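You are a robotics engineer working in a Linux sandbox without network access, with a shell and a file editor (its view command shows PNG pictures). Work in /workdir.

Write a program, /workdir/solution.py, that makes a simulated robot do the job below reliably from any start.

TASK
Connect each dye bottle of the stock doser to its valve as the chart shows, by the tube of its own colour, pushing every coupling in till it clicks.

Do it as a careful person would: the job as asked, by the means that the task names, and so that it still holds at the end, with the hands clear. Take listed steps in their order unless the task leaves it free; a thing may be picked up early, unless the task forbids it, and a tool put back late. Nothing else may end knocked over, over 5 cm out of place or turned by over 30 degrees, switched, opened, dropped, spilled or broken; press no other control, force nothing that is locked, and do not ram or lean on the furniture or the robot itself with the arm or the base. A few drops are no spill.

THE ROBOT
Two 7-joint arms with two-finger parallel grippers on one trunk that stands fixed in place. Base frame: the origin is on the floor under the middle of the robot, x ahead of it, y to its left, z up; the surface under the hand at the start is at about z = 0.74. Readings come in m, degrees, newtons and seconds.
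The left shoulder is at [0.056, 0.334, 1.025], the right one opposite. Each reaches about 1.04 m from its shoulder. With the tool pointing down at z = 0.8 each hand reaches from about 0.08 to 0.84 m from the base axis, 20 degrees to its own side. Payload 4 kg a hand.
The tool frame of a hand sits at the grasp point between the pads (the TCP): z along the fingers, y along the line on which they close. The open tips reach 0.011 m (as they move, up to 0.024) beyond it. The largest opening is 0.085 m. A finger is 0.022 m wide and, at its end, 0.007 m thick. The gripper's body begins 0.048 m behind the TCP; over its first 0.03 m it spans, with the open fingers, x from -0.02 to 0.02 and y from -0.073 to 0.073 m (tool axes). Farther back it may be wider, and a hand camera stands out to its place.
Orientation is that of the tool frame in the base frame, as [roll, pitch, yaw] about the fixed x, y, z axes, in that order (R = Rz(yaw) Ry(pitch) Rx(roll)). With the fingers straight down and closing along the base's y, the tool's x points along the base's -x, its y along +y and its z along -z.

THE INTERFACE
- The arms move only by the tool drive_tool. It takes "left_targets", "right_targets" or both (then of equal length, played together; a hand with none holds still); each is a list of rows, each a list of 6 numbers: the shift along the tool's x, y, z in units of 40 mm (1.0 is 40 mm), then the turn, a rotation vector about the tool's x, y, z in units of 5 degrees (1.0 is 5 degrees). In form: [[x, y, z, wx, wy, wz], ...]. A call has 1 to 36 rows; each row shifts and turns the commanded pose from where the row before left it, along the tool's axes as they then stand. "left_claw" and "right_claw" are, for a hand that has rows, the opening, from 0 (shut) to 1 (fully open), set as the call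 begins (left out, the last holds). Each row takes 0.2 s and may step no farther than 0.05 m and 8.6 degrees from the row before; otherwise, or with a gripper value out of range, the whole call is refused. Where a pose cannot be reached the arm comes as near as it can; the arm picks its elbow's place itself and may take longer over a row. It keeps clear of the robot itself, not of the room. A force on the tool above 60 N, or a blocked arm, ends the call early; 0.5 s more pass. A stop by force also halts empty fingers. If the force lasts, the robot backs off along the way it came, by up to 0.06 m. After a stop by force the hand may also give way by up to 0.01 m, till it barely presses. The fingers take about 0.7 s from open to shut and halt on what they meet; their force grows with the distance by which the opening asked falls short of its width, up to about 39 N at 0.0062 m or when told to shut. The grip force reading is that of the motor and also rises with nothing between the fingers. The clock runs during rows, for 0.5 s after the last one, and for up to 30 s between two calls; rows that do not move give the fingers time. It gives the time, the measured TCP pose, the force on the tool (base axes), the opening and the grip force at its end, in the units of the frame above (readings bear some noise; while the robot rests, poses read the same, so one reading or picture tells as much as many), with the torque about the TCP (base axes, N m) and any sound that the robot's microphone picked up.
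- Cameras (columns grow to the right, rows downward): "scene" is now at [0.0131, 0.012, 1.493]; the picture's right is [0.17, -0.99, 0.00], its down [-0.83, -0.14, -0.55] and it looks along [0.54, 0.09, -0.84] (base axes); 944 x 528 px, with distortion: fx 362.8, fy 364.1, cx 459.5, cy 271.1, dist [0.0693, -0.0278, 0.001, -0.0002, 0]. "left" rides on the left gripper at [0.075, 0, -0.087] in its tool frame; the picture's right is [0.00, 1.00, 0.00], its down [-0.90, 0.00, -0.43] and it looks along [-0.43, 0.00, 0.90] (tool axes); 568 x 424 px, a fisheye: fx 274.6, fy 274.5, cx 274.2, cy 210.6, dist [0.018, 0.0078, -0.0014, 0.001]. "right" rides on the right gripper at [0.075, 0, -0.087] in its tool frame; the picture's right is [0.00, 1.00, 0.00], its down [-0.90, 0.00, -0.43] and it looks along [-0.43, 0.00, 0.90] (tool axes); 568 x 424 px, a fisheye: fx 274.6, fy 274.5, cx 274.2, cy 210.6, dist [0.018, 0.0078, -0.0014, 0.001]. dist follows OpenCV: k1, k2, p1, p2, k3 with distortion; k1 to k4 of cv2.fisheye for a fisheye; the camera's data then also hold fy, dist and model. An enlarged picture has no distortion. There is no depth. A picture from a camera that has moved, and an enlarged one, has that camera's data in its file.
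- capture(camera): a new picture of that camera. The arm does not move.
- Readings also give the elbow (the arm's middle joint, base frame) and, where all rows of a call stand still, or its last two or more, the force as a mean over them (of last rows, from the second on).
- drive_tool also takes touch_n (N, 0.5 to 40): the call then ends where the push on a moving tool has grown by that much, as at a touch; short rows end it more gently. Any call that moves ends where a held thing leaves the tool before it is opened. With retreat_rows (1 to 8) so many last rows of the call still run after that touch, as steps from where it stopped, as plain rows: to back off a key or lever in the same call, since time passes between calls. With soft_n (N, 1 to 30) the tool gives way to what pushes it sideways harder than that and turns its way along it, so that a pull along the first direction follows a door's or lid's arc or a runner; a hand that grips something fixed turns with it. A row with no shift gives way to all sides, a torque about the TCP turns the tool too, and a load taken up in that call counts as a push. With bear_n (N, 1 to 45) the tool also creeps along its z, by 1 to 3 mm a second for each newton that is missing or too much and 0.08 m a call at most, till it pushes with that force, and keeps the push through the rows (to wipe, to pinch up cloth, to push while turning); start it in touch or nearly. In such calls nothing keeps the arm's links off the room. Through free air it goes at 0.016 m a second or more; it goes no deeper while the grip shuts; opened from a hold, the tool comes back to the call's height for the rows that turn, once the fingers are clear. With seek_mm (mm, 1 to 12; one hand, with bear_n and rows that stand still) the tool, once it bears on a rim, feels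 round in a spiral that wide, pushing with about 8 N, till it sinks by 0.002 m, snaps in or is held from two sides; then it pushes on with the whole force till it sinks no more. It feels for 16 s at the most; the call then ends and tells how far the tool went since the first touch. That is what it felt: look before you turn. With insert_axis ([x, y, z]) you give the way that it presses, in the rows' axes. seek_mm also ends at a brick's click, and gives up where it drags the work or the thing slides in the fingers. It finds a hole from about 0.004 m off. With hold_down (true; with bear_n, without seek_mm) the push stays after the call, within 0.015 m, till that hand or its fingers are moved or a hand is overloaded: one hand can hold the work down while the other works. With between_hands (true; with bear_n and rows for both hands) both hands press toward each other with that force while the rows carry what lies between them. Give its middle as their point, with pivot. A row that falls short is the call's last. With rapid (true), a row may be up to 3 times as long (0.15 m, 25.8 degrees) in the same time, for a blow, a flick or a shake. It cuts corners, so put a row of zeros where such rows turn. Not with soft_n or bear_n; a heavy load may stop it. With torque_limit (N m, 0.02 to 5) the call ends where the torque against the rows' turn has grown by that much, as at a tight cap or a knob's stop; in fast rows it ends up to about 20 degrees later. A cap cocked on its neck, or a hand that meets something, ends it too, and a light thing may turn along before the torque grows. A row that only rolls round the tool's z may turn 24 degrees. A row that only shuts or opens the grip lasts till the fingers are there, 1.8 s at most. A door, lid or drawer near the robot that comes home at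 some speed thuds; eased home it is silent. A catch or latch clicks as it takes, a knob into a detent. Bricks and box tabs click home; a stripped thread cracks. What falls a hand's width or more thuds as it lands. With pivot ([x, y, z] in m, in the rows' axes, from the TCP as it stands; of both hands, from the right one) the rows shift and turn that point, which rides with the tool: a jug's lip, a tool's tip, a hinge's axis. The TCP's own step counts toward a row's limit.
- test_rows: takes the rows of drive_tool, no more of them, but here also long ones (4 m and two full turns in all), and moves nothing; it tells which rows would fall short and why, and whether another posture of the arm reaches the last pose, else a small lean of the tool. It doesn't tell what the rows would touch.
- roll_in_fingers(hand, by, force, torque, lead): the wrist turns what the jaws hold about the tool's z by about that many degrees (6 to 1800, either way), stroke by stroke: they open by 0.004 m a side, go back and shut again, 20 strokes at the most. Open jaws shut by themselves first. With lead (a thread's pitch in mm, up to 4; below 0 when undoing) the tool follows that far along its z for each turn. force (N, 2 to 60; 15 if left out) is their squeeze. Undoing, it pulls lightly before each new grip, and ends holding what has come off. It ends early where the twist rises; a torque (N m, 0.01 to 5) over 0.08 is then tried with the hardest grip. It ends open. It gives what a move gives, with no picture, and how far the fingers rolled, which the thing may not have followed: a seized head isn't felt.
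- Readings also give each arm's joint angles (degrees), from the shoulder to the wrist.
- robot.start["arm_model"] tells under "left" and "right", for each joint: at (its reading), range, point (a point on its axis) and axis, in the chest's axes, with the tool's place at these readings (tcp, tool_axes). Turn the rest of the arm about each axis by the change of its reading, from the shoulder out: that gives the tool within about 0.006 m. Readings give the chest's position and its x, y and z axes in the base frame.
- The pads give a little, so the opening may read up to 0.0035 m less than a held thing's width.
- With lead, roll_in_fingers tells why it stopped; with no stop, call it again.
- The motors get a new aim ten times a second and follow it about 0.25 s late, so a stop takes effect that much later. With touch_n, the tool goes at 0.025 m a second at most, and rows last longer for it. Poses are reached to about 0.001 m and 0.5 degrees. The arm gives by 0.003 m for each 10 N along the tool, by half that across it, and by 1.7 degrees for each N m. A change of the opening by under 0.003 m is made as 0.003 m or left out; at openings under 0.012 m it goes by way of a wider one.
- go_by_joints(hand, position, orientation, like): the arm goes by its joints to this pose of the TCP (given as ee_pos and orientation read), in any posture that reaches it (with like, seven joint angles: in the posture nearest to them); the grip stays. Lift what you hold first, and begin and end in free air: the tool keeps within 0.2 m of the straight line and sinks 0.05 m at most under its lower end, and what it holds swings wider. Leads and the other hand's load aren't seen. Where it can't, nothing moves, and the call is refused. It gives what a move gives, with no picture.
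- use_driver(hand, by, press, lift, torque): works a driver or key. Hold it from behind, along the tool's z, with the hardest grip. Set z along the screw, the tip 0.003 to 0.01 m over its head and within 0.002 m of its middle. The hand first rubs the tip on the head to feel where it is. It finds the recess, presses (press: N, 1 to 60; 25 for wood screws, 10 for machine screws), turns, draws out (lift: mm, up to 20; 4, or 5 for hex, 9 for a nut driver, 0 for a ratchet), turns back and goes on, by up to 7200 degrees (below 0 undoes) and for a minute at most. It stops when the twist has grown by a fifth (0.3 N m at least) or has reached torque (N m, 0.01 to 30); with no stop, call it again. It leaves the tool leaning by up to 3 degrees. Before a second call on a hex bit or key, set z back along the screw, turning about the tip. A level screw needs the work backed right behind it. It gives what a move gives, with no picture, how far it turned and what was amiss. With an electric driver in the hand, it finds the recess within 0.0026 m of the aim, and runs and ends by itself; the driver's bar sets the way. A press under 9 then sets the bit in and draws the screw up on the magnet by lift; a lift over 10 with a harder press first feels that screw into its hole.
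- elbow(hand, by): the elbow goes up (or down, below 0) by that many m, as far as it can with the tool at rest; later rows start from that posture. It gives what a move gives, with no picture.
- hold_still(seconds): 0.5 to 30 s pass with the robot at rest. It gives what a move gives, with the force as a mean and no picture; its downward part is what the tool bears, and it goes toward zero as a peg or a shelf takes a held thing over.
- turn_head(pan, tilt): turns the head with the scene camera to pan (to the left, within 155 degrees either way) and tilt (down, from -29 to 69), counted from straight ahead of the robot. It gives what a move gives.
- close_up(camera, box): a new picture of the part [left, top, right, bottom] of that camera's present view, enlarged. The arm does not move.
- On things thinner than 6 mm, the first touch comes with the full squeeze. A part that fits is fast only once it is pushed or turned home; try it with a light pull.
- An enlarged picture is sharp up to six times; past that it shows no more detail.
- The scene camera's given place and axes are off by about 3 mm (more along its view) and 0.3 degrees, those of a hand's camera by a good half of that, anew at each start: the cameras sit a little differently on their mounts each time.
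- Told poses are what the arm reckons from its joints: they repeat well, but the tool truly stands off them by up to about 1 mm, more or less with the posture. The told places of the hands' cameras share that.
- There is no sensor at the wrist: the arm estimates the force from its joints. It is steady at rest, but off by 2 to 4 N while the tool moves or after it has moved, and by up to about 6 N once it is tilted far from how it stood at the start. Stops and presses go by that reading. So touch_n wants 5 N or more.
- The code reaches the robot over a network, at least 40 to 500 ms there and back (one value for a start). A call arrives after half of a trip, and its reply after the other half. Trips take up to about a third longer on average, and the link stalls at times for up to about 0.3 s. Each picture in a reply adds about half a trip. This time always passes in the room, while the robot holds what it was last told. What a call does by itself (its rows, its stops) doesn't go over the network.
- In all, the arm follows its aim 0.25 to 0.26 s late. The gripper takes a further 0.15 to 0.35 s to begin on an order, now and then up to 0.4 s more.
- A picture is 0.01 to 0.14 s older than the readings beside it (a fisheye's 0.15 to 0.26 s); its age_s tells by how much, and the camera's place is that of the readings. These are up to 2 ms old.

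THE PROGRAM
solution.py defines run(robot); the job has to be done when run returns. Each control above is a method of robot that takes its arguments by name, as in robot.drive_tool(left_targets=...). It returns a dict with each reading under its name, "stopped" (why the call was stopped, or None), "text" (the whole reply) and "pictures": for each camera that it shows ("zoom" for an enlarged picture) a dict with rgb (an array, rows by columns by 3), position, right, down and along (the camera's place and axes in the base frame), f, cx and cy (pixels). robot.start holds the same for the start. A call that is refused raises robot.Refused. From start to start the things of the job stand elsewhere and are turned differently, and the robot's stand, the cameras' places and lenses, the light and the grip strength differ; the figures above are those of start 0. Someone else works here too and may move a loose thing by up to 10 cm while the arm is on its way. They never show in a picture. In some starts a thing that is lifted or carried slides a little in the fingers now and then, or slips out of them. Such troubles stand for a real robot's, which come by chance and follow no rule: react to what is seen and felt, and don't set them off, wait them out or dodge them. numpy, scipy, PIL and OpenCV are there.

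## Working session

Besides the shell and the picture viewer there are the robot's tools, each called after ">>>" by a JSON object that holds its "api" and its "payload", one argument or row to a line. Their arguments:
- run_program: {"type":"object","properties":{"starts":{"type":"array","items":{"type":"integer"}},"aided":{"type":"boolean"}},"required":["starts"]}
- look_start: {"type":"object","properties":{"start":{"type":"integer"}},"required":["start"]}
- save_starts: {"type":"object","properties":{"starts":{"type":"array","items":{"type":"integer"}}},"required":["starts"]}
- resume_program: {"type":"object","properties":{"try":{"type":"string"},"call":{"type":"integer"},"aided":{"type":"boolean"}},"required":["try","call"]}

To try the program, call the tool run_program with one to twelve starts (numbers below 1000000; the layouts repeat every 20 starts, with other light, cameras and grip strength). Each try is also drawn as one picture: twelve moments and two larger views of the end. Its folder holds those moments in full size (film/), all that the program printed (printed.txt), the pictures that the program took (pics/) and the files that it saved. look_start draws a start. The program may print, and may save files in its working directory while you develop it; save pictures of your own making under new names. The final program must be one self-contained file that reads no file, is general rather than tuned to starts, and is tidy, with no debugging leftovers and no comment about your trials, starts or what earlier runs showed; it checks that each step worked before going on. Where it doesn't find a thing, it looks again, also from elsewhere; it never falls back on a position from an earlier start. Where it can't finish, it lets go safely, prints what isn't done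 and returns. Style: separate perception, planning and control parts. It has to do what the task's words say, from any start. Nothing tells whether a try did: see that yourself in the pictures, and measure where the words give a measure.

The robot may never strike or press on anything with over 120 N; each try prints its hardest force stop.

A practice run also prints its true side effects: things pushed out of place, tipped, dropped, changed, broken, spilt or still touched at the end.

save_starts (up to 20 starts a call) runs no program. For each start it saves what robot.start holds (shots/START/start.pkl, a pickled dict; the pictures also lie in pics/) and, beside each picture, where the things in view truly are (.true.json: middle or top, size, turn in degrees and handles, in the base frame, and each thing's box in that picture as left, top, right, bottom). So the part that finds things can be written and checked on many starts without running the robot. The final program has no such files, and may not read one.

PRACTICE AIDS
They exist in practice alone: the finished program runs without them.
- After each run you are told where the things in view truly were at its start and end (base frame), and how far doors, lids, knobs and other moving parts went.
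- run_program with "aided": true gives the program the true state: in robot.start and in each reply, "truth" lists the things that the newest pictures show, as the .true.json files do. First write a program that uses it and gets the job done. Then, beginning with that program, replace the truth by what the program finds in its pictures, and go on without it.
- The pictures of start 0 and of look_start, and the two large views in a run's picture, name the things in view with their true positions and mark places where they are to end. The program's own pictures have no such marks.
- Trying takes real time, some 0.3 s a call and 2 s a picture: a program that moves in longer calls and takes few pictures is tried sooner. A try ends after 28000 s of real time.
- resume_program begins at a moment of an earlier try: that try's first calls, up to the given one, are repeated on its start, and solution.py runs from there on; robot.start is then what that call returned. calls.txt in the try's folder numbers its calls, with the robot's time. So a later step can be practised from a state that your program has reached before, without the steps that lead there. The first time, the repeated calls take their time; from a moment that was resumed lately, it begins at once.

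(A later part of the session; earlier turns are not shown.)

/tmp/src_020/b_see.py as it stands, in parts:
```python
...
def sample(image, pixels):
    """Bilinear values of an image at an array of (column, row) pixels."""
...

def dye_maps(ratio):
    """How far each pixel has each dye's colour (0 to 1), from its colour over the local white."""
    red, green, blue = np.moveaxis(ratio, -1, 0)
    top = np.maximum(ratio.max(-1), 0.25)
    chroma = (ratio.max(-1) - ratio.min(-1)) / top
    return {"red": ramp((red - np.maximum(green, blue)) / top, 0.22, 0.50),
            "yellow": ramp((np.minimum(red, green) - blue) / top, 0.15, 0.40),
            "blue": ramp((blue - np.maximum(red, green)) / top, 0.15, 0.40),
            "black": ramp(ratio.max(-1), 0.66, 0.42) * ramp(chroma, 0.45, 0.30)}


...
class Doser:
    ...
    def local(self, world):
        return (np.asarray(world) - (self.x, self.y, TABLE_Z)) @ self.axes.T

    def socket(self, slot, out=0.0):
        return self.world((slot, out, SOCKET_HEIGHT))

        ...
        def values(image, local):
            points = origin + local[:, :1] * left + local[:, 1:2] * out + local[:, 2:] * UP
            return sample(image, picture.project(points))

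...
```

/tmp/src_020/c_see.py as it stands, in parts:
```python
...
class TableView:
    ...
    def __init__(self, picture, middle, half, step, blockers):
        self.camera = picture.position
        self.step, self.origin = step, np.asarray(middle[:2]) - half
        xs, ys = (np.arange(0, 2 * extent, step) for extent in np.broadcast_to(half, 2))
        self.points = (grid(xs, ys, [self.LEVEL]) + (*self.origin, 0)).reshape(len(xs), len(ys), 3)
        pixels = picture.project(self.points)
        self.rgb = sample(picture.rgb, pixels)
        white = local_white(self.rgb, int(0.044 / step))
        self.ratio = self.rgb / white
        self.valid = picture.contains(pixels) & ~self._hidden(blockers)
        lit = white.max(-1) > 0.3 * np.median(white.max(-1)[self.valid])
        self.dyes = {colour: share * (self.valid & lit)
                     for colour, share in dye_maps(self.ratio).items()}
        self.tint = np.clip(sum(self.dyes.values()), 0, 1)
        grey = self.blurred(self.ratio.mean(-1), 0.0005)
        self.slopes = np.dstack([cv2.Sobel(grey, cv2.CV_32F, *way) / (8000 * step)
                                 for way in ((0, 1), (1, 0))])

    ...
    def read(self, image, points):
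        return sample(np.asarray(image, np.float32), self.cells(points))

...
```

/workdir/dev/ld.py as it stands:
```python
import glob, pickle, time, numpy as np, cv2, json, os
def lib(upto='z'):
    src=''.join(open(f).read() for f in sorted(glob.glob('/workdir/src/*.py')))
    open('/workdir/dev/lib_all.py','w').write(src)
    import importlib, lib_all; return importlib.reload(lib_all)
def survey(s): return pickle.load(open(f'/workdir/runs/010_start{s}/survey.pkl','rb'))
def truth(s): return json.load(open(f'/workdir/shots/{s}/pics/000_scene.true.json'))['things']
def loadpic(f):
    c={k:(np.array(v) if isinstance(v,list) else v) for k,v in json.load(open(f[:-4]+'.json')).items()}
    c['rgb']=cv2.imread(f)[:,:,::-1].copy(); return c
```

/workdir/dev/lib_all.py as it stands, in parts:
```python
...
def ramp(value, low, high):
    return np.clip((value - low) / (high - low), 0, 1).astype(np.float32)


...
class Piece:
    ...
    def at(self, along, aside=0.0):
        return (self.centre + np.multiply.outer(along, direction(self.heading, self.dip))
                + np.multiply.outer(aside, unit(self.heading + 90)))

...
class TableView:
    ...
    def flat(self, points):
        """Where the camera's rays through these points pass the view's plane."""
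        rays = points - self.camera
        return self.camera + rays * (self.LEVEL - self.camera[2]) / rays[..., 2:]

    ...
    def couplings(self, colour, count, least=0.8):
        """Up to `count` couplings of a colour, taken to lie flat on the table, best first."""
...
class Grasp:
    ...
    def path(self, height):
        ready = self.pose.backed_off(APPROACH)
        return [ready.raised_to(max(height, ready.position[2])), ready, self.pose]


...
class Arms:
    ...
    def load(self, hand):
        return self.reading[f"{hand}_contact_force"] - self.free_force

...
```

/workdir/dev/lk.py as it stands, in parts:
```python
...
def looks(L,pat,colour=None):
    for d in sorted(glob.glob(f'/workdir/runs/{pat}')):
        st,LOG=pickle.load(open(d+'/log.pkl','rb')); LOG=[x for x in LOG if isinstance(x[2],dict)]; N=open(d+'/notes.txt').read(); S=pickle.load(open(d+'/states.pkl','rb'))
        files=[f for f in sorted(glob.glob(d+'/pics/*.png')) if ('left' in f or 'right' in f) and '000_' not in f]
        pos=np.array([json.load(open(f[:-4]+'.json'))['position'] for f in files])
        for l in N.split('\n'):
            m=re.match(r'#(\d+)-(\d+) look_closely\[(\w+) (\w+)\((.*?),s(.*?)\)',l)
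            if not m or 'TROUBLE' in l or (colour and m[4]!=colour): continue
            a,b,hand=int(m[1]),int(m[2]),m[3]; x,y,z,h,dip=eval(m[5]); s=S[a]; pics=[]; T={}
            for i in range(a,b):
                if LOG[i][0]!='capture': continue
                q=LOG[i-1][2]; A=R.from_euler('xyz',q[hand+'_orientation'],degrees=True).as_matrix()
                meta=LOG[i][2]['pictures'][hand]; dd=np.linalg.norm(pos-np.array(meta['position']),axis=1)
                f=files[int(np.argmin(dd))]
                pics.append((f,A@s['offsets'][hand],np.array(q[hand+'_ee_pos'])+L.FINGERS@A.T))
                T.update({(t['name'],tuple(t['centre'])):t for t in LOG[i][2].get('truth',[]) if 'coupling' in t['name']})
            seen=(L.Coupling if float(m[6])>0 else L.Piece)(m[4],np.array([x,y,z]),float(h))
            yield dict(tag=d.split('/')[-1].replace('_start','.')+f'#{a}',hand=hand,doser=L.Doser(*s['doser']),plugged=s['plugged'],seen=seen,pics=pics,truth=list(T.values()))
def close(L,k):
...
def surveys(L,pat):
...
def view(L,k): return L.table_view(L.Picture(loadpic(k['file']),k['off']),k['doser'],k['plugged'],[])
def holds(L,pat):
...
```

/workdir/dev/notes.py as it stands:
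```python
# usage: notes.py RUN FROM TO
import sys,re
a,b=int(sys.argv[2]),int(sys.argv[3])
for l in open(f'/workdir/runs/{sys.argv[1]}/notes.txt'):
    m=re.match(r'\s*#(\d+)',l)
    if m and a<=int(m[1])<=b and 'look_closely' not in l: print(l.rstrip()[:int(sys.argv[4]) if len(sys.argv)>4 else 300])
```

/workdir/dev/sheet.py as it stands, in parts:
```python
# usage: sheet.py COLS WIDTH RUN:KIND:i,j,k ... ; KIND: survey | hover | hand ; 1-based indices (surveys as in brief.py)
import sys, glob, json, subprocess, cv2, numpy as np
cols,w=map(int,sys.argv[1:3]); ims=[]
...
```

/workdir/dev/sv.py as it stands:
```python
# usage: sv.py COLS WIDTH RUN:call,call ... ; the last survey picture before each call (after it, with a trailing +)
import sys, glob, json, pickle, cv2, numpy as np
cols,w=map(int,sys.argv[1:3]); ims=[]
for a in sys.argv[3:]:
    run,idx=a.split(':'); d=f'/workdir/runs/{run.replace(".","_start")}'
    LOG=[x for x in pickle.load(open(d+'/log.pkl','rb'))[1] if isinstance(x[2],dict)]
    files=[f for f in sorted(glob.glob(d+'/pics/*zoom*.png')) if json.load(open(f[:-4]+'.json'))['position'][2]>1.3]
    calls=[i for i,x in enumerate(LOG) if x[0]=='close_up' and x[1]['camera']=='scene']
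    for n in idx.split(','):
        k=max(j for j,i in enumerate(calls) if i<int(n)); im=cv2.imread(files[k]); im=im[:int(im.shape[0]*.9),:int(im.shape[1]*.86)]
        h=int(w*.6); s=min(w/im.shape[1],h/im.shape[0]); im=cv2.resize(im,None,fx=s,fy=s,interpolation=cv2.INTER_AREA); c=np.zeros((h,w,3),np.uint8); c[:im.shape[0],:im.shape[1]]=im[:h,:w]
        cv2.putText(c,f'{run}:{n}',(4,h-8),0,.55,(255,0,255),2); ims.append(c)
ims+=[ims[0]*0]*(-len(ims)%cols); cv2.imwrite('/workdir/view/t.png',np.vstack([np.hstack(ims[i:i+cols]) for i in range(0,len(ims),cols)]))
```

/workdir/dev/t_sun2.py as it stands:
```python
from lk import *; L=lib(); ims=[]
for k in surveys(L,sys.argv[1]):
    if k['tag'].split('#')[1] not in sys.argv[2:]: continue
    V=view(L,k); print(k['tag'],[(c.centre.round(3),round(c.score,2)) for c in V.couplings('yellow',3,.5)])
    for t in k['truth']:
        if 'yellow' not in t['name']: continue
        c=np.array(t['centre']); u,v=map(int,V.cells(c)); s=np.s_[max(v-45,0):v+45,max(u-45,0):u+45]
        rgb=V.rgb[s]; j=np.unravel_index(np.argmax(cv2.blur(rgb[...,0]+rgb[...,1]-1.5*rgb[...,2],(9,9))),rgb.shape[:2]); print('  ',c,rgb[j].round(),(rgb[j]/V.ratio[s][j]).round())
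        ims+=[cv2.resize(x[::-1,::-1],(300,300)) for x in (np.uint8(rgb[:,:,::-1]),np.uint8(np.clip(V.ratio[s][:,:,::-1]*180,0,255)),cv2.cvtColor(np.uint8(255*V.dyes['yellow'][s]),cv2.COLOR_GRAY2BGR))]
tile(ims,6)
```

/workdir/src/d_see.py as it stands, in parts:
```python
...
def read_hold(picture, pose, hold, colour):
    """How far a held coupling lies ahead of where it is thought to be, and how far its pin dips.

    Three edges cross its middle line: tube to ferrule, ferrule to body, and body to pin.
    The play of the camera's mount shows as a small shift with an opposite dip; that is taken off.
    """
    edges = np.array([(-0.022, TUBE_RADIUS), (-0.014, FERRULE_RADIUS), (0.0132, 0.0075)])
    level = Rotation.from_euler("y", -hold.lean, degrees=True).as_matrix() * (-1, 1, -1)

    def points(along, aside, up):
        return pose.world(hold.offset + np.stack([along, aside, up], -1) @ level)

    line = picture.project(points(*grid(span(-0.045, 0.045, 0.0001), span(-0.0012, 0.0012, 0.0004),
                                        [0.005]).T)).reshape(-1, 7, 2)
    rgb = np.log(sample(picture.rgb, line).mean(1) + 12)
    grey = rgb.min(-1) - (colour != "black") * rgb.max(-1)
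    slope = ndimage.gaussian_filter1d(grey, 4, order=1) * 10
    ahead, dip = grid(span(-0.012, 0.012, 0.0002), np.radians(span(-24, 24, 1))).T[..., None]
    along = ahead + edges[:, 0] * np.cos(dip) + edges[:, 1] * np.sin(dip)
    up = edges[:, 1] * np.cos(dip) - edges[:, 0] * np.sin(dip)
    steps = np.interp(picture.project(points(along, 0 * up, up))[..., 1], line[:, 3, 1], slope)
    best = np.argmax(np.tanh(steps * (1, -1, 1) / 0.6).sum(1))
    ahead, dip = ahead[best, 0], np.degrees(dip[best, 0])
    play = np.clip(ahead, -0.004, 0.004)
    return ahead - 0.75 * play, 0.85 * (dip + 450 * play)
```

View /workdir/view/t.png

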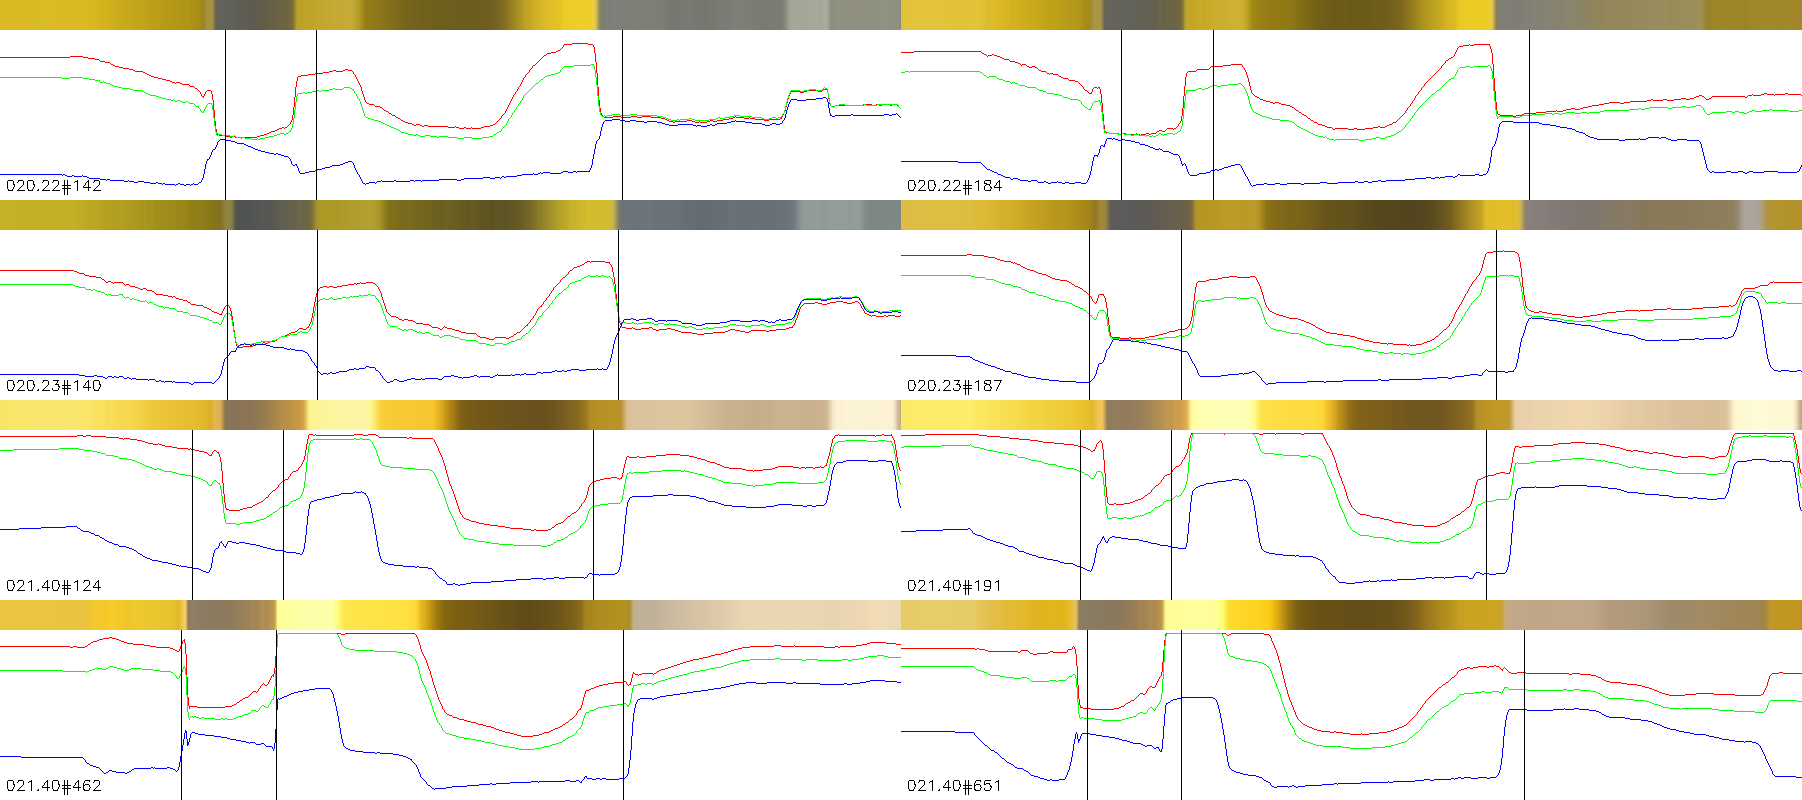

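```bash
cd /workdir && python - <<'E'
import re
p='src/b_see.py'; s=open(p).read()
s=s.replace('''def dye_maps(ratio):''','''def deepened(rgb):
    """A picture in which yellow that glare has washed out is deep again."""
    green, blueness = rgb[..., 1], rgb[..., 2] / (rgb[..., 1] + 1)
    usual = np.median(blueness[green >= np.median(green)])
    glare = ramp(green, 215, 235) * ramp(blueness / usual, 0.90, 0.82)
    return rgb * (1 - np.multiply.outer(glare, np.float32([0.0, 0.0, 0.65])))


def dye_maps(ratio):''')
open(p,'w').write(s)
p='src/c_see.py'; s=open(p).read()
s=s.replace("self.rgb = sample(picture.rgb, pixels)","self.rgb = deepened(sample(picture.rgb, pixels))")
open(p,'w').write(s)
p='src/d_see.py'; s=open(p).read()
s=s.replace("np.log(sample(picture.rgb, line)","np.log(sample(deepened(picture.rgb), line)")
s=s.replace('''    The play of the camera's mount shows as a small shift with an opposite dip; that is taken off.
''','''    The play of the camera's mount shows as a small shift with an opposite dip; that is taken off.
    The dip is rather told too large, since a pin goes in more easily from above than from below.
''')
s=s.replace("0.85 * (dip + 450 * play)","0.85 * (dip + 500 * play) + 1.2")
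open(p,'w').write(s)
E
cd dev; cat > t_hold4.py <<'E'
from lk import *; L=lib(); E=[]
for pat in sys.argv[1:]:
  for k in holds(L,pat):
    a,d=L.read_hold(k['pic'],k['pose'],k['hold'],k['colour']); e=d-k['dip']; tip=k['gz']-33*np.sin(np.radians(e)); E.append((e,tip,a*1e3-k['ahead']))
    if abs(e-.7)>2.2: print(k['tag'],k['colour'],'true',k['ahead'],k['dip'],'read %.1f %.1f'%(a*1e3,d))
E=np.array(E); print(len(E),E.mean(0).round(2),E.std(0).round(2))
E
python t_hold4.py '020_*' '021_*'; python t_sun2.py 021_start40 107 157 221 488
```

```text
020.21#431 red true 0.7 -8.0 read 0.0 -4.8
020.29#338 red true -2.1 6.0 read -0.3 4.1
020.29#398 red true 0.9 -2.0 read 0.8 -7.7
020.29#424 red true 0.6 1.0 read 0.8 -4.3
020.30#413 red true 3.3 -2.0 read 0.1 1.3
020.32#121 yellow true 1.8 0.0 read -9.0 -20.9
020.32#164 yellow true 1.0 0.0 read 8.4 -9.0
020.32#203 blue true 3.1 0.0 read 4.0 -12.4
020.32#289 red true 3.9 0.0 read -0.1 3.7
020.32#514 red true 0.8 -6.0 read -9.0 -20.9
021.45#110 black true -1.3 0.0 read -9.0 -20.9
021.45#149 yellow true 2.6 0.0 read -9.0 -20.9
021.45#186 yellow true 1.2 0.0 read -9.0 -20.9
021.45#222 blue true -1.9 0.0 read -9.0 -20.9
021.45#263 blue true -0.1 3.0 read -9.0 -20.9
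021.45#373 red true -2.1 0.0 read -9.0 -20.9
021.49#259 blue true -1.7 -3.0 read -0.7 0.9
021.52#112 yellow true 2.8 0.0 read -9.0 -20.9
021.52#152 yellow true -0.5 0.0 read -9.0 -20.9
021.52#191 blue true 0.2 -2.0 read -9.0 -20.9
021.52#235 blue true 1.4 3.0 read -9.0 -20.9
021.52#320 red true 0.2 0.0 read -9.0 -20.9
021.54#155 yellow true 1.9 -8.0 read 0.4 -4.9
194 [-0.9   0.37 -1.17] [5.59 3.31 2.89]
021.40#107 [(array([ 0.366, -0.096,  0.748]), 1.39), (array([ 0.414, -0.106,  0.748]), 1.15), (array([0.428, 0.047, 0.748]), 0.61)]
   [ 0.413 -0.118  0.748] [245. 244.  49.] [191. 179. 140.]
   [ 0.365 -0.109  0.749] [242. 244.  54.] [198. 186. 143.]
021.40#157 [(array([ 0.364, -0.103,  0.748]), 1.39), (array([ 0.554, -0.081,  0.748]), 1.06), (array([0.462, 0.02 , 0.748]), 0.85)]
   [ 0.562 -0.086  0.755] [239. 225.  67.] [250. 246. 199.]
   [ 0.363 -0.117  0.749] [213. 174.  31.] [171. 161. 134.]
021.40#221 [(array([ 0.554, -0.082,  0.748]), 1.06), (array([ 0.567, -0.063,  0.748]), 1.04), (array([ 0.473, -0.015,  0.748]), 0.97)]
   [ 0.564 -0.089  0.755] [244. 229.  56.] [234. 230. 185.]
   [ 0.569 -0.065  0.767] [244. 229.  56.] [234. 230. 185.]
021.40#488 [(array([0.486, 0.107, 0.748]), 1.22), (array([ 0.444, -0.022,  0.748]), 0.74), (array([0.489, 0.068, 0.748]), 0.68)]
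   [ 0.596 -0.061  0.773] [251. 245.  48.] [237. 234. 190.]
   [0.484 0.118 0.749] [246. 244.  49.] [197. 189. 148.]
```

View /workdir/view/t.png

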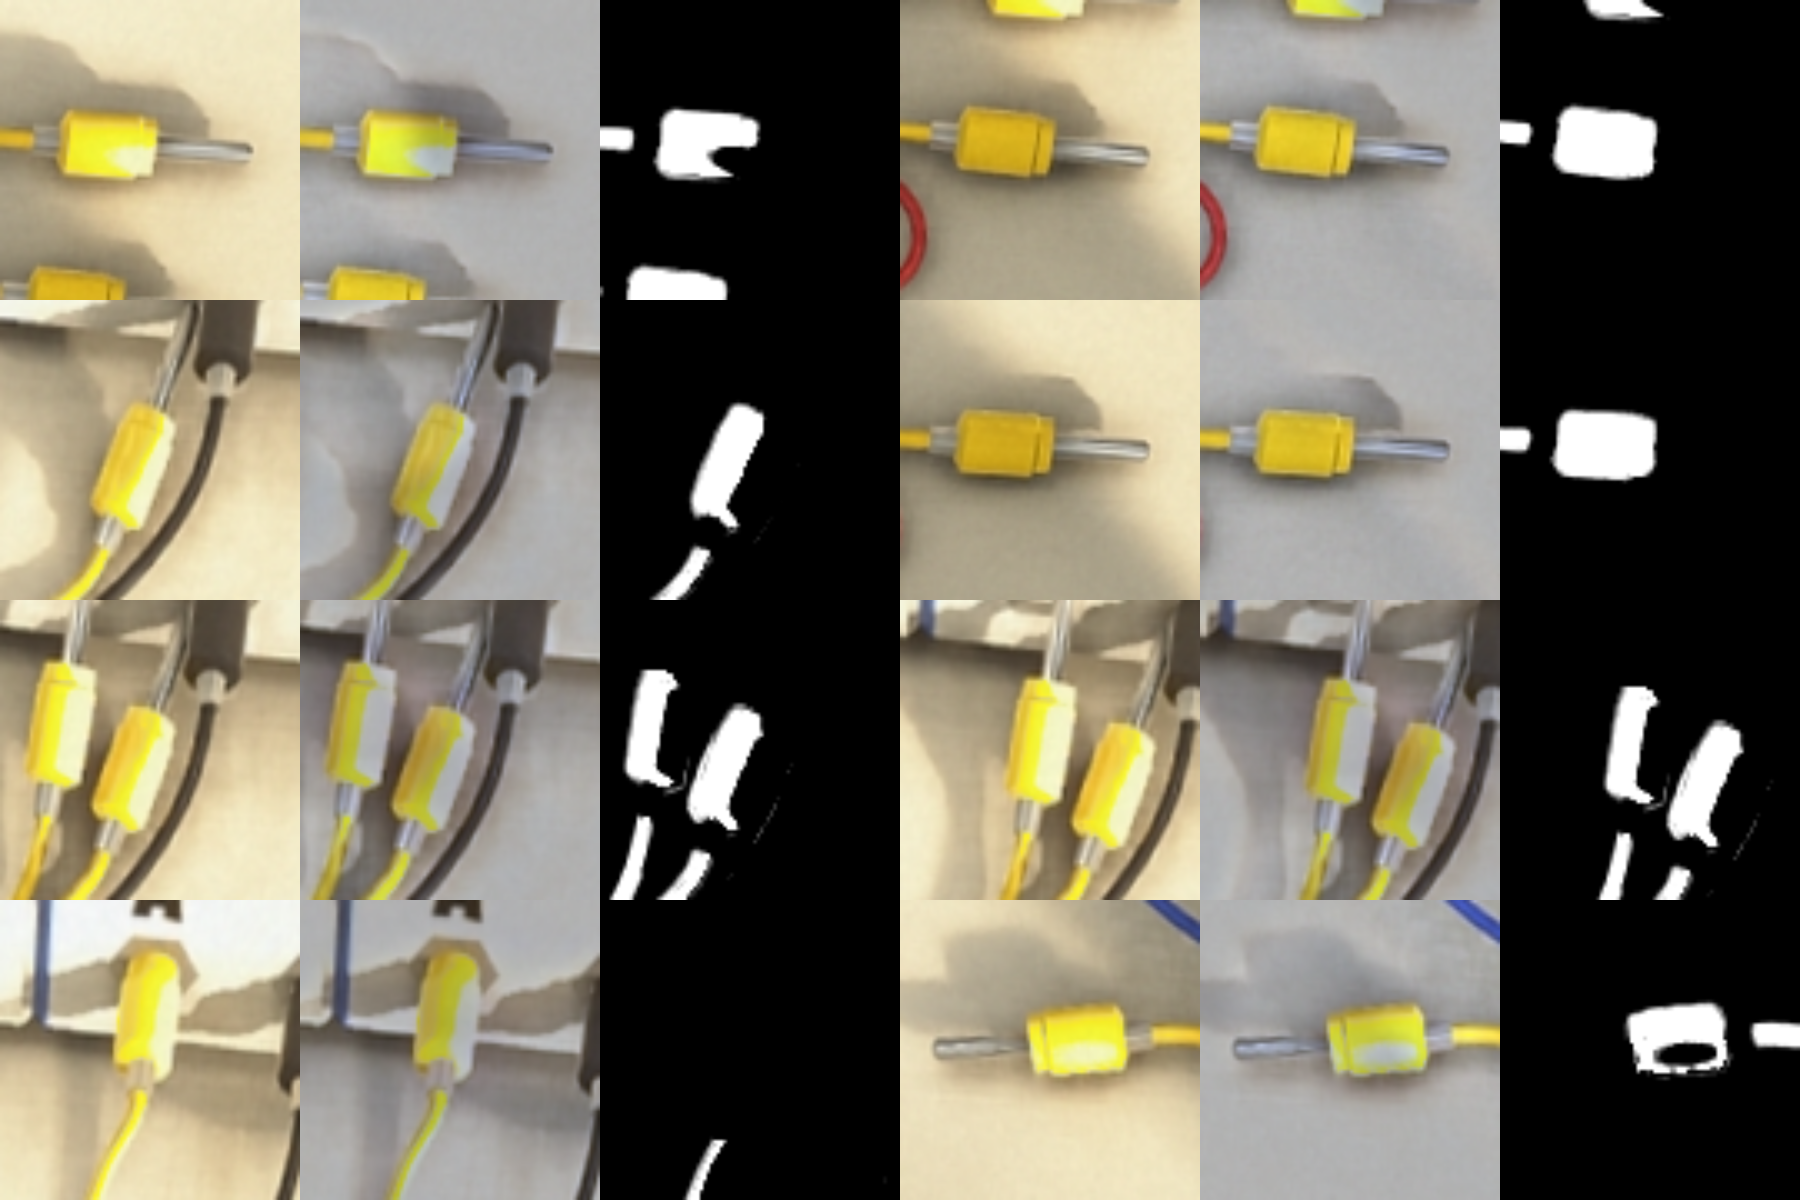

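```bash
cd /workdir/dev && ls ../runs/021_start45/pics/*zoom*.png | head -20 | xargs -n1 basename | tr '\n' ' '; python - <<'E'
from lk import *
d='/workdir/runs/021_start45'
st,LOG=pickle.load(open(d+'/log.pkl','rb')); LOG=[x for x in LOG if isinstance(x[2],dict)]
files=sorted(glob.glob(d+'/pics/*zoom*.png')); calls=[i for i,x in enumerate(LOG) if x[0]=='close_up']
for f,i in list(zip(files,calls))[:14]: print(f[-22:],json.load(open(f[:-4]+'.json'))['position'],i,np.round(LOG[i][2]['pictures']['zoom']['position'],3))
E
```

```text
008_zoom.png 012_zoom.png 017_zoom.png 020_zoom.png 044_zoom.png 066_zoom.png 089_zoom.png 1014_zoom.png 1046_zoom.png 1081_zoom.png 115_zoom.png 136_zoom.png 158_zoom.png 178_zoom.png 199_zoom.png 220_zoom.png 238_zoom.png 258_zoom.png 280_zoom.png 302_zoom.png rt45/pics/008_zoom.png [0.017, -0.005, 1.4967] 5 [ 0.017 -0.005  1.497]
rt45/pics/012_zoom.png [0.307, 0.2122, 0.9871] 8 [0.307 0.212 0.987]
rt45/pics/017_zoom.png [0.2968, -0.0577, 0.9848] 12 [ 0.297 -0.058  0.985]
rt45/pics/020_zoom.png [0.017, -0.005, 1.4967] 14 [ 0.017 -0.005  1.497]
rt45/pics/044_zoom.png [0.3289, -0.0331, 0.8609] 33 [ 0.329 -0.033  0.861]
rt45/pics/066_zoom.png [0.017, -0.005, 1.4967] 50 [ 0.017 -0.005  1.497]
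rt45/pics/089_zoom.png [0.3468, 0.1342, 0.8691] 69 [0.347 0.134 0.869]
t45/pics/1014_zoom.png [0.017, -0.005, 1.4967] 91 [ 0.017 -0.005  1.497]
t45/pics/1046_zoom.png [0.017, -0.005, 1.4967] 110 [0.341 0.136 0.858]
t45/pics/1081_zoom.png [0.017, -0.005, 1.4967] 130 [ 0.017 -0.005  1.497]
rt45/pics/115_zoom.png [0.017, -0.005, 1.4967] 149 [0.332 0.013 0.86 ]
rt45/pics/136_zoom.png [0.3407, 0.1355, 0.8585] 167 [ 0.017 -0.005  1.497]
rt45/pics/158_zoom.png [0.017, -0.005, 1.4967] 186 [0.352 0.239 0.87 ]
rt45/pics/178_zoom.png [0.3316, 0.0133, 0.8604] 203 [ 0.017 -0.005  1.497]
```

```bash
cd /workdir/dev && cat >> ld.py <<'E'
def pics(pattern): return sorted(glob.glob(pattern),key=lambda f:int(os.path.basename(f).split('_')[0]))
E
sed -i "s/sorted(glob.glob(d+'\/pics\/\*zoom\*.png'))/pics(d+'\/pics\/*zoom*.png')/" lk.py sv.py t_feat.py
sed -i "s/^import sys, glob, json, pickle, cv2, numpy as np/import sys; from ld import */" sv.py
sed -i "s/sorted(glob.glob(f'\/workdir\/runs\/{run.replace(\".\",\"_start\")}\/pics\/\*.png'))/pics(f'\/workdir\/runs\/{run.replace(\".\",\"_start\")}\/pics\/*.png')/; s/^import sys, glob, json, subprocess, cv2, numpy as np/import sys; from ld import */" sheet.py
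sed -i "s/s=S\[a\]; pics=\[\]/s=S[a]; ps=[]/; s/pics.append((f,/ps.append((f,/; s/pics=pics,truth/pics=ps,truth/" lk.py
sed -i 's/ramp(blueness \/ usual, 0.90, 0.82)/ramp(blueness \/ usual, 0.92, 0.85)/' ../src/b_see.py
cat > t_surv.py <<'E'
# survey finds against the truth
from lk import *; L=lib(); n=bad=0
for pat in sys.argv[1:]:
  for k in surveys(L,pat):
    if not k['truth']: continue
    V=view(L,k); D=k['doser']
    for colour in L.COLOURS:
        need=2-list(k['plugged'].values()).count(colour)
        T=[np.array(t['centre']) for t in k['truth'] if t['name'].startswith(colour)]
        T=[t for t in T if t[2]>.74 and not any(np.linalg.norm(t-D.socket(s,.005))<.016 for s in k['plugged'])]
        F=V.couplings(colour,need); dist=lambda c,t:np.linalg.norm(V.flat(t)[:2]-c.at(.0115)[:2])
        fp=[round(c.score,2) for c in F if not any(dist(c,t)<.012 for t in T)]; miss=[D.local(t).round(3).tolist() for t in T if not any(dist(c,t)<.012 for c in F)]
        n+=len(T)
        if fp or miss: bad+=1; print(k['tag'],colour,'false',fp,'missed',miss,flush=True)
print(n,bad)
E
(python t_surv.py '021_*' > /tmp/surv21.txt 2>&1 &) ; python t_hold4.py '020_*' '021_*'; sleep 200; cat /tmp/surv21.txt | cut -c1-120
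```

```text
020.21#431 red true 0.7 -8.0 read 0.0 -4.8
020.29#338 red true -2.1 6.0 read -0.3 4.1
020.29#398 red true 0.9 -2.0 read 0.8 -7.7
020.29#424 red true 0.6 1.0 read 0.8 -4.3
020.30#413 red true 3.3 -2.0 read 0.1 1.3
021.49#259 blue true -1.7 -3.0 read -0.7 0.9
021.54#155 yellow true 1.9 -8.0 read 0.4 -4.9
194 [ 0.59 -0.47 -0.66] [1.15 1.02 1.67]
021.40#241 yellow false [1.09] missed [[-0.12, 0.055, 0.009]]
021.40#261 yellow false [1.05] missed [[-0.119, 0.056, 0.008]]
021.40#276 yellow false [1.05] missed [[-0.119, 0.056, 0.008]]
021.40#293 yellow false [1.05] missed [[-0.119, 0.056, 0.008]]
021.40#308 yellow false [1.05] missed [[-0.119, 0.056, 0.008]]
021.40#323 yellow false [1.05] missed [[-0.119, 0.056, 0.008]]
021.40#364 yellow false [1.09] missed [[-0.119, 0.055, 0.008]]
021.40#685 yellow false [] missed [[0.156, 0.026, 0.028]]
021.41#416 yellow false [] missed [[-0.068, -0.013, 0.033]]
021.41#416 blue false [] missed [[-0.211, -0.019, 0.033]]
021.41#416 black false [] missed [[-0.115, -0.015, 0.033]]
021.47#60 black false [1.07] missed [[-0.112, 0.026, 0.029]]
021.47#124 black false [0.93] missed [[-0.134, 0.029, 0.008]]
021.47#330 black false [0.84] missed [[-0.148, 0.013, 0.009]]
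021.47#362 black false [0.84] missed [[-0.148, 0.013, 0.009]]
021.47#402 black false [0.87] missed [[-0.15, 0.012, 0.008]]
021.47#448 black false [] missed [[-0.151, 0.007, 0.009]]
021.47#475 black false [0.8] missed [[-0.151, 0.007, 0.009]]
021.47#511 black false [0.81] missed [[-0.151, 0.007, 0.009]]
021.47#548 black false [] missed [[-0.151, 0.007, 0.009]]
021.47#578 black false [0.82] missed [[-0.151, 0.007, 0.009]]
021.47#633 red false [1.49] missed []
021.47#633 black false [0.81] missed [[-0.15, 0.005, 0.009]]
021.47#670 black false [0.8] missed [[-0.118, 0.004, 0.009]]
021.49#358 red false [1.48] missed []
021.49#383 red false [1.46] missed []
021.49#428 red false [1.47] missed []
021.55#527 red false [1.11] missed []
021.55#543 red false [1.12] missed []
021.55#559 red false [1.12] missed []
021.59#17 black false [0.93] missed [[-0.129, 0.123, 0.008]]
021.59#40 black false [0.97] missed [[-0.162, 0.135, 0.008]]
772 32
```

```bash
cd /workdir && python dev/brief.py '021_start47' | cut -c1-3000; python dev/notes.py 021_start47 30 125 230; python dev/sv.py 3 620 021.47:17,60,124,186,330,448
```

```text
== 021_start47 t=1315 | 1#17 blaV r-48 SEEK p29NOCLICK DOSER12 !black did not go home !black did not go home DOSER18 !right arm was stopped: stopped i | 2#60 blaV r-64 SEEK p24 | 3#99 blaB r-26 tube2.1 !right arm was stopped: stopped i !right arm was stopped: stopped i !right arm was stopped: stopped i | 4#124 blaB r-229 !did not shut cleanly on black tu !did not shut cleanly on black tu | 5#146 drawbla r-43 !there is no room for at black tu | 6#161 blaB r-52 tube3.4 !right arm was stopped: stopped i !right arm was stopped: stopped i !right arm was stopped: stopped i | 7#186 yelV r-101 pin2.1 laid | 8#209 yelV r-101 SEEK p24 | 9#245 yelB r-95 p24 | 10#286 blaB r-68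 !there is no room for at black tu | 11#301 drawbla r-50 tube2.1 !right arm was stopped: stopped i !right arm was stopped: stopped i laid | 12#330 blaB r-269 !black is not where it was seen | 13#347 blaB r-81 !there is no room for at black tu | 14#362 bluB l90 p23 | 15#402 bluV r88 SEEK p19 <s16: 5+2> | 16#448 findbla r42 !there is no room for at black tu | 17#474 blaB NONE | 17#475 shelterred r108 pin1.7 laid | 18#510 blaB NONE | 18#511 shelterred r-237 laid | 19#548 drawbla l64 !there is no room for at black tu | 20#574 blaB NONE | 20#578 redV r-244 SEEK p23 | 21#631 blaB NONE | 21#633 redB r-197~ tube2.1 laid | 22#668 blaB NONE | 22#670 redB r-158~ p17 | 23#715 blaB NONE | 23#720 drawbla NONE
    Not done: the black tube at its bottle.
#32-33 carry[right P(0.4305,-0.2207,0.7911,-5.9,12.1)] -> None P(0.4303,-0.2208,0.7911,-6.1,12.1) w0.0168 g36.6 F[-0.1, 0.9, 0.2] t53.3
#33-35 check_hold[right H(0.3,18.5,12.1) black] -> [pic H(-0.1,18.5,10.1)] geo err(-3.3,0.2,-0.6,tilt90,dip-0) new err(-2.9,0.2,-0.2,tilt90,dip-2) read [0.00035 -2.014]
  #37 t=59.7 stopped in row 10 (right hand): the force on the tool changed by as much as was asked; the commanded pose now lies on the row's line, as far along as the tool got ["stopped in row 10 (right hand): the force on the too
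  #38 t=63.1 stopped in row 1 (right hand): it sank and bears again, or is held from two sides; the commanded pose is now the measured one ['the right tool went since the first touch: [0.0103, -0.0011, 0.0017]', 'stopped in row 1 
#36-38 enter[right D(0.5148,-0.1148,-5.87) -0.1135 H(-0.1,18.5,10.1)] -> True P(0.4675,-0.2244,0.7929,-5.7,9.4) w0.0168 g36.5 F[-1.3, 1.6, -1.7] t63.1
#38-51 push_home[right H(-0.1,18.5,10.1) 27] -> None n13 peak29 gap-15.8 NOCLICK
  #52 doser truth ([0.566, -0.121, 0.812], -99.0)
#51-52 leave_in[right -0.1135 False] TROUBLE the black coupling did not go home P(0.4493,-0.2188,0.7941,-6.1,10.6) w0.0168 g36.3 F[19.6, 8.1, -6.8] t77.2
#32-52 plug_in[right <plug black(0.429,-0.200,0.7485,-48,0,s1.21) -0.1135> H(0.3,18.5,12.1)] TROUBLE the black coupling did not go home P(0.4493,-0.2188,0.7941,-6.1,10.6) w0.0168 g36.3 F[19.6, 8.1, -6.8] t77.2
  #54 doser truth ([0.56, -0.119, 0.812], -101.0)
  #54 t=80.3 stopped in row 2 (right hand): the force on the tool changed by as much as was asked; the commanded pose now lies on the row's line, as far along as the tool got ["stopped in row 2 (right hand): the force on the tool 
#53-54 carry[right P(0.4204,-0.1689,0.7787,-6.1,10.1)] TROUBLE the right arm was stopped: stopped in row 2 (right hand): the force on the tool changed by as much as was asked; the commanded pose now lies on the row's line, as far 
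#52-54 lay_down[right [ 0.4391 -0.2095  0.7713] [-6.071]] TROUBLE the right arm was stopped: stopped in row 2 (right hand): the force on the tool changed by as much as was asked; the commanded pose now lies on the row's line, as f
  #55 t=81.6 stopped in row 3 (right hand): the force on the tool changed by as much as was asked; the commanded pose now lies on the row's line, as far along as the tool got ["stopped in row 3 (right hand): the force on the tool 
#52-56 let_go[right] -> None P(0.4431,-0.2149,0.7935,-6.8,10.7) w0.0267 g0.2 F[1.7, -0.6, 0.7] t83.0
#56-58 withdraw[right] -> None P(0.3999,-0.4796,1.0199,-45.0,-0.0) w0.0853 g0.1 F[-0.3, 0.2, -0.7] t99.8
#58-59 survey[] -> None plugged [] red(0.274,0.094,0.7485,92,0,s1.49)L104 red(0.247,0.099,0.7485,86,0,s1.50)L104 yellow(0.318,-0.209,0.7485,-90,0,s1.41)L104 yellow(0.352,-0.209,0.7485,-98,0,s1.24)L104 blue(0.387,0.110,0.7485,89,0,
#59-60 choose_hand[<plug black(0.389,-0.227,0.7485,-64,0,s1.18) -0.1135>] -> [right [P(0.4431,-0.2003,0.8650,-63.8,0.0) P(0.4203,-0.2896,0.8650,-63.8,0.0) P(0.3355,-0.2534,0.8650,-63.8,0.0)] True]
#70-71 choose_grasp[right <plug black(0.389,-0.227,0.7485,-64,0,s1.18) -0.1135> 290xG(r8.5,d6.8,l14,r0,o24,c0.76)] -> G(r8.5,d6.8,l14,r0,o24,c0.76)
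#71-75 pick[right G(r8.5,d6.8,l14,r0,o24,c0.76)] -> None P(0.3845,-0.2205,0.7682,-65.9,14.0) w0.0168 g36.5 F[-0.7, -0.2, 0.5] t118.3 err(-1.3,0.1,1.8,tilt94,dip-7)
#75-76 carry[right P(0.4092,-0.2063,0.7912,-10.0,7.0)] -> None P(0.4087,-0.2064,0.7910,-9.8,7.3) w0.0168 g37.3 F[0.3, 1.4, 0.1] t125.7
#76-78 check_hold[right H(2.0,18.1,7.0) black] -> [pic H(1.8,18.1,8.1)] geo err(-3.5,-0.1,2.1,tilt87,dip-0) new err(-3.3,-0.1,1.9,tilt87,dip1) read [0.00015 1.079]
  #80 t=132.1 stopped in row 10 (right hand): the force on the tool changed by as much as was asked; the commanded pose now lies on the row's line, as far along as the tool got ["stopped in row 10 (right hand): the force on the to
  #81 t=136.2 stopped in row 1 (right hand): it sank and bears again, or is held from two sides; the commanded pose is now the measured one ['the right tool went since the first touch: [0.0114, -0.0025, 0.0028]', 'stopped in row 1
#79-81 enter[right D(0.4985,-0.1068,-9.99) -0.1135 H(1.8,18.1,8.1)] -> True P(0.4445,-0.2128,0.7939,-10.1,7.7) w0.0168 g36.2 F[-1.3, -0.1, -0.6] t136.2
  #93 doser truth ([0.561, -0.119, 0.812], -100.0)
  #93 t=145.9 None ['heard: snap']
#81-94 push_home[right H(1.8,18.1,8.1) 27] -> None n13 peak24 gap-26.0 click
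#94-94 leave_in[right -0.1135 True] -> None P(0.4620,-0.2161,0.7934,-10.0,7.2) w0.0168 g36.7 F[-4.7, 0.5, -4.4] t146.7
#75-95 plug_in[right <plug black(0.389,-0.227,0.7485,-64,0,s1.18) -0.1135> H(2.0,18.1,7.0)] -> None P(0.4621,-0.2160,0.7934,-10.1,7.3) w0.0265 g0.1 F[-1.0, -0.3, -0.2] t148.3
#60-95 do[<plug black(0.389,-0.227,0.7485,-64,0,s1.18) -0.1135> right [P(0.4431,-0.2003,0.8650,-63.8,0.0) P(0.4203,-0.2896,0.8650,-63.8,0.0) P(0.3355,-0.2534,0.8650,-63.8,0.0)] True] -> None
#95-97 withdraw[right] -> None P(0.4010,-0.4809,1.0200,-45.0,-0.2) w0.0853 g0.0 F[0.1, -0.5, -0.6] t165.1
#97-98 survey[] -> None plugged [-0.1135] red(0.274,0.096,0.7485,90,0,s1.50)L104 red(0.247,0.098,0.7485,86,0,s1.50)L104 yellow(0.278,-0.203,0.7485,-107,0,s1.29)L104 yellow(0.296,-0.208,0.7485,-108,0,s1.29)L104 blue(0.387,0.110,0.7
#98-99 choose_hand[<plug black(0.433,-0.210,0.7485,-26,0,s0.93) 0.054>] -> [right [P(0.4589,-0.1561,0.8650,-26.0,0.0) P(0.4955,-0.2408,0.8650,-26.0,0.0) P(0.4063,-0.2640,0.8650,-26.0,0.0)] True]
#109-110 choose_grasp[right <plug black(0.433,-0.210,0.7485,-26,0,s0.93) 0.054> 374xG(r2.5,d6.8,l7,r0,o15,c2.10)] -> G(r2.5,d6.8,l7,r0,o15,c2.10)
#110-114 pick[right G(r2.5,d6.8,l7,r0,o15,c2.10)] -> None P(0.3901,-0.1910,0.7879,-29.4,6.8) w0.0041 g36.8 F[-1.5, 0.0, 0.2] t185.2 err(-55.1,-4.4,24.1,tilt90,dip-7)
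  #116 t=189.1 stopped in row 2 (right hand): the force on the tool changed by as much as was asked; the commanded pose now lies on the row's line, as far along as the tool got ["stopped in row 2 (right hand): the force on the too
#115-116 carry[right P(0.3230,-0.1900,0.7999,-29.2,6.8)] TROUBLE the right arm was stopped: stopped in row 2 (right hand): the force on the tool changed by as much as was asked; the commanded pose now lies on the row's line, as fa
#114-116 lay_down[right [ 0.437  -0.2118  0.7485] [-29.21]] TROUBLE the right arm was stopped: stopped in row 2 (right hand): the force on the tool changed by as much as was asked; the commanded pose now lies on the row's line, as
#99-116 do[<plug black(0.433,-0.210,0.7485,-26,0,s0.93) 0.054> right [P(0.4589,-0.1561,0.8650,-26.0,0.0) P(0.4955,-0.2408,0.8650,-26.0,0.0) P(0.4063,-0.2640,0.8650,-26.0,0.0)] True] TROUBLE the right arm was stopped: stopped in ro
  #118 doser truth ([0.56, -0.119, 0.812], -101.0)
  #118 t=192.2 stopped in row 2 (right hand): the force on the tool changed by as much as was asked; the commanded pose now lies on the row's line, as far along as the tool got ["stopped in row 2 (right hand): the force on the too
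#117-118 carry[right P(0.3232,-0.1896,0.7999,-29.7,6.8)] TROUBLE the right arm was stopped: stopped in row 2 (right hand): the force on the tool changed by as much as was asked; the commanded pose now lies on the row's line, as fa
#116-118 lay_down[right [ 0.4138 -0.2017  0.7844] [-29.74]] TROUBLE the right arm was stopped: stopped in row 2 (right hand): the force on the tool changed by as much as was asked; the commanded pose now lies on the row's line, as
#116-120 let_go[right] -> None P(0.3974,-0.1951,0.7704,-29.9,7.0) w0.014 g0.1 F[-0.7, -0.1, -0.5] t198.4
#120-122 withdraw[right] -> None P(0.4007,-0.4790,1.0198,-44.8,-0.1) w0.0853 g0.1 F[-0.2, 1.8, -0.7] t216.8
#122-123 survey[] -> None plugged [-0.1135] red(0.274,0.096,0.7485,88,0,s1.51)L104 red(0.248,0.099,0.7485,86,0,s1.50)L104 yellow(0.296,-0.207,0.7485,-104,0,s1.29)L104 yellow(0.275,-0.201,0.7485,-96,0,s1.29)L104 blue(0.387,0.110,0.
#123-124 choose_hand[<plug black(0.431,-0.214,0.7485,131,0,s0.93) 0.054>] -> [right [P(0.3851,-0.2530,0.8650,-229.2,0.0) P(0.3849,-0.1608,0.8650,-229.2,0.0) P(0.4760,-0.1747,0.8650,-229.2,0.0)] True]
#124-140 do[<plug black(0.431,-0.214,0.7485,131,0,s0.93) 0.054> right [P(0.3851,-0.2530,0.8650,-229.2,0.0) P(0.3849,-0.1608,0.8650,-229.2,0.0) P(0.4760,-0.1747,0.8650,-229.2,0.0)] True] TROUBLE the fingers did not shut cleanly on 
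```

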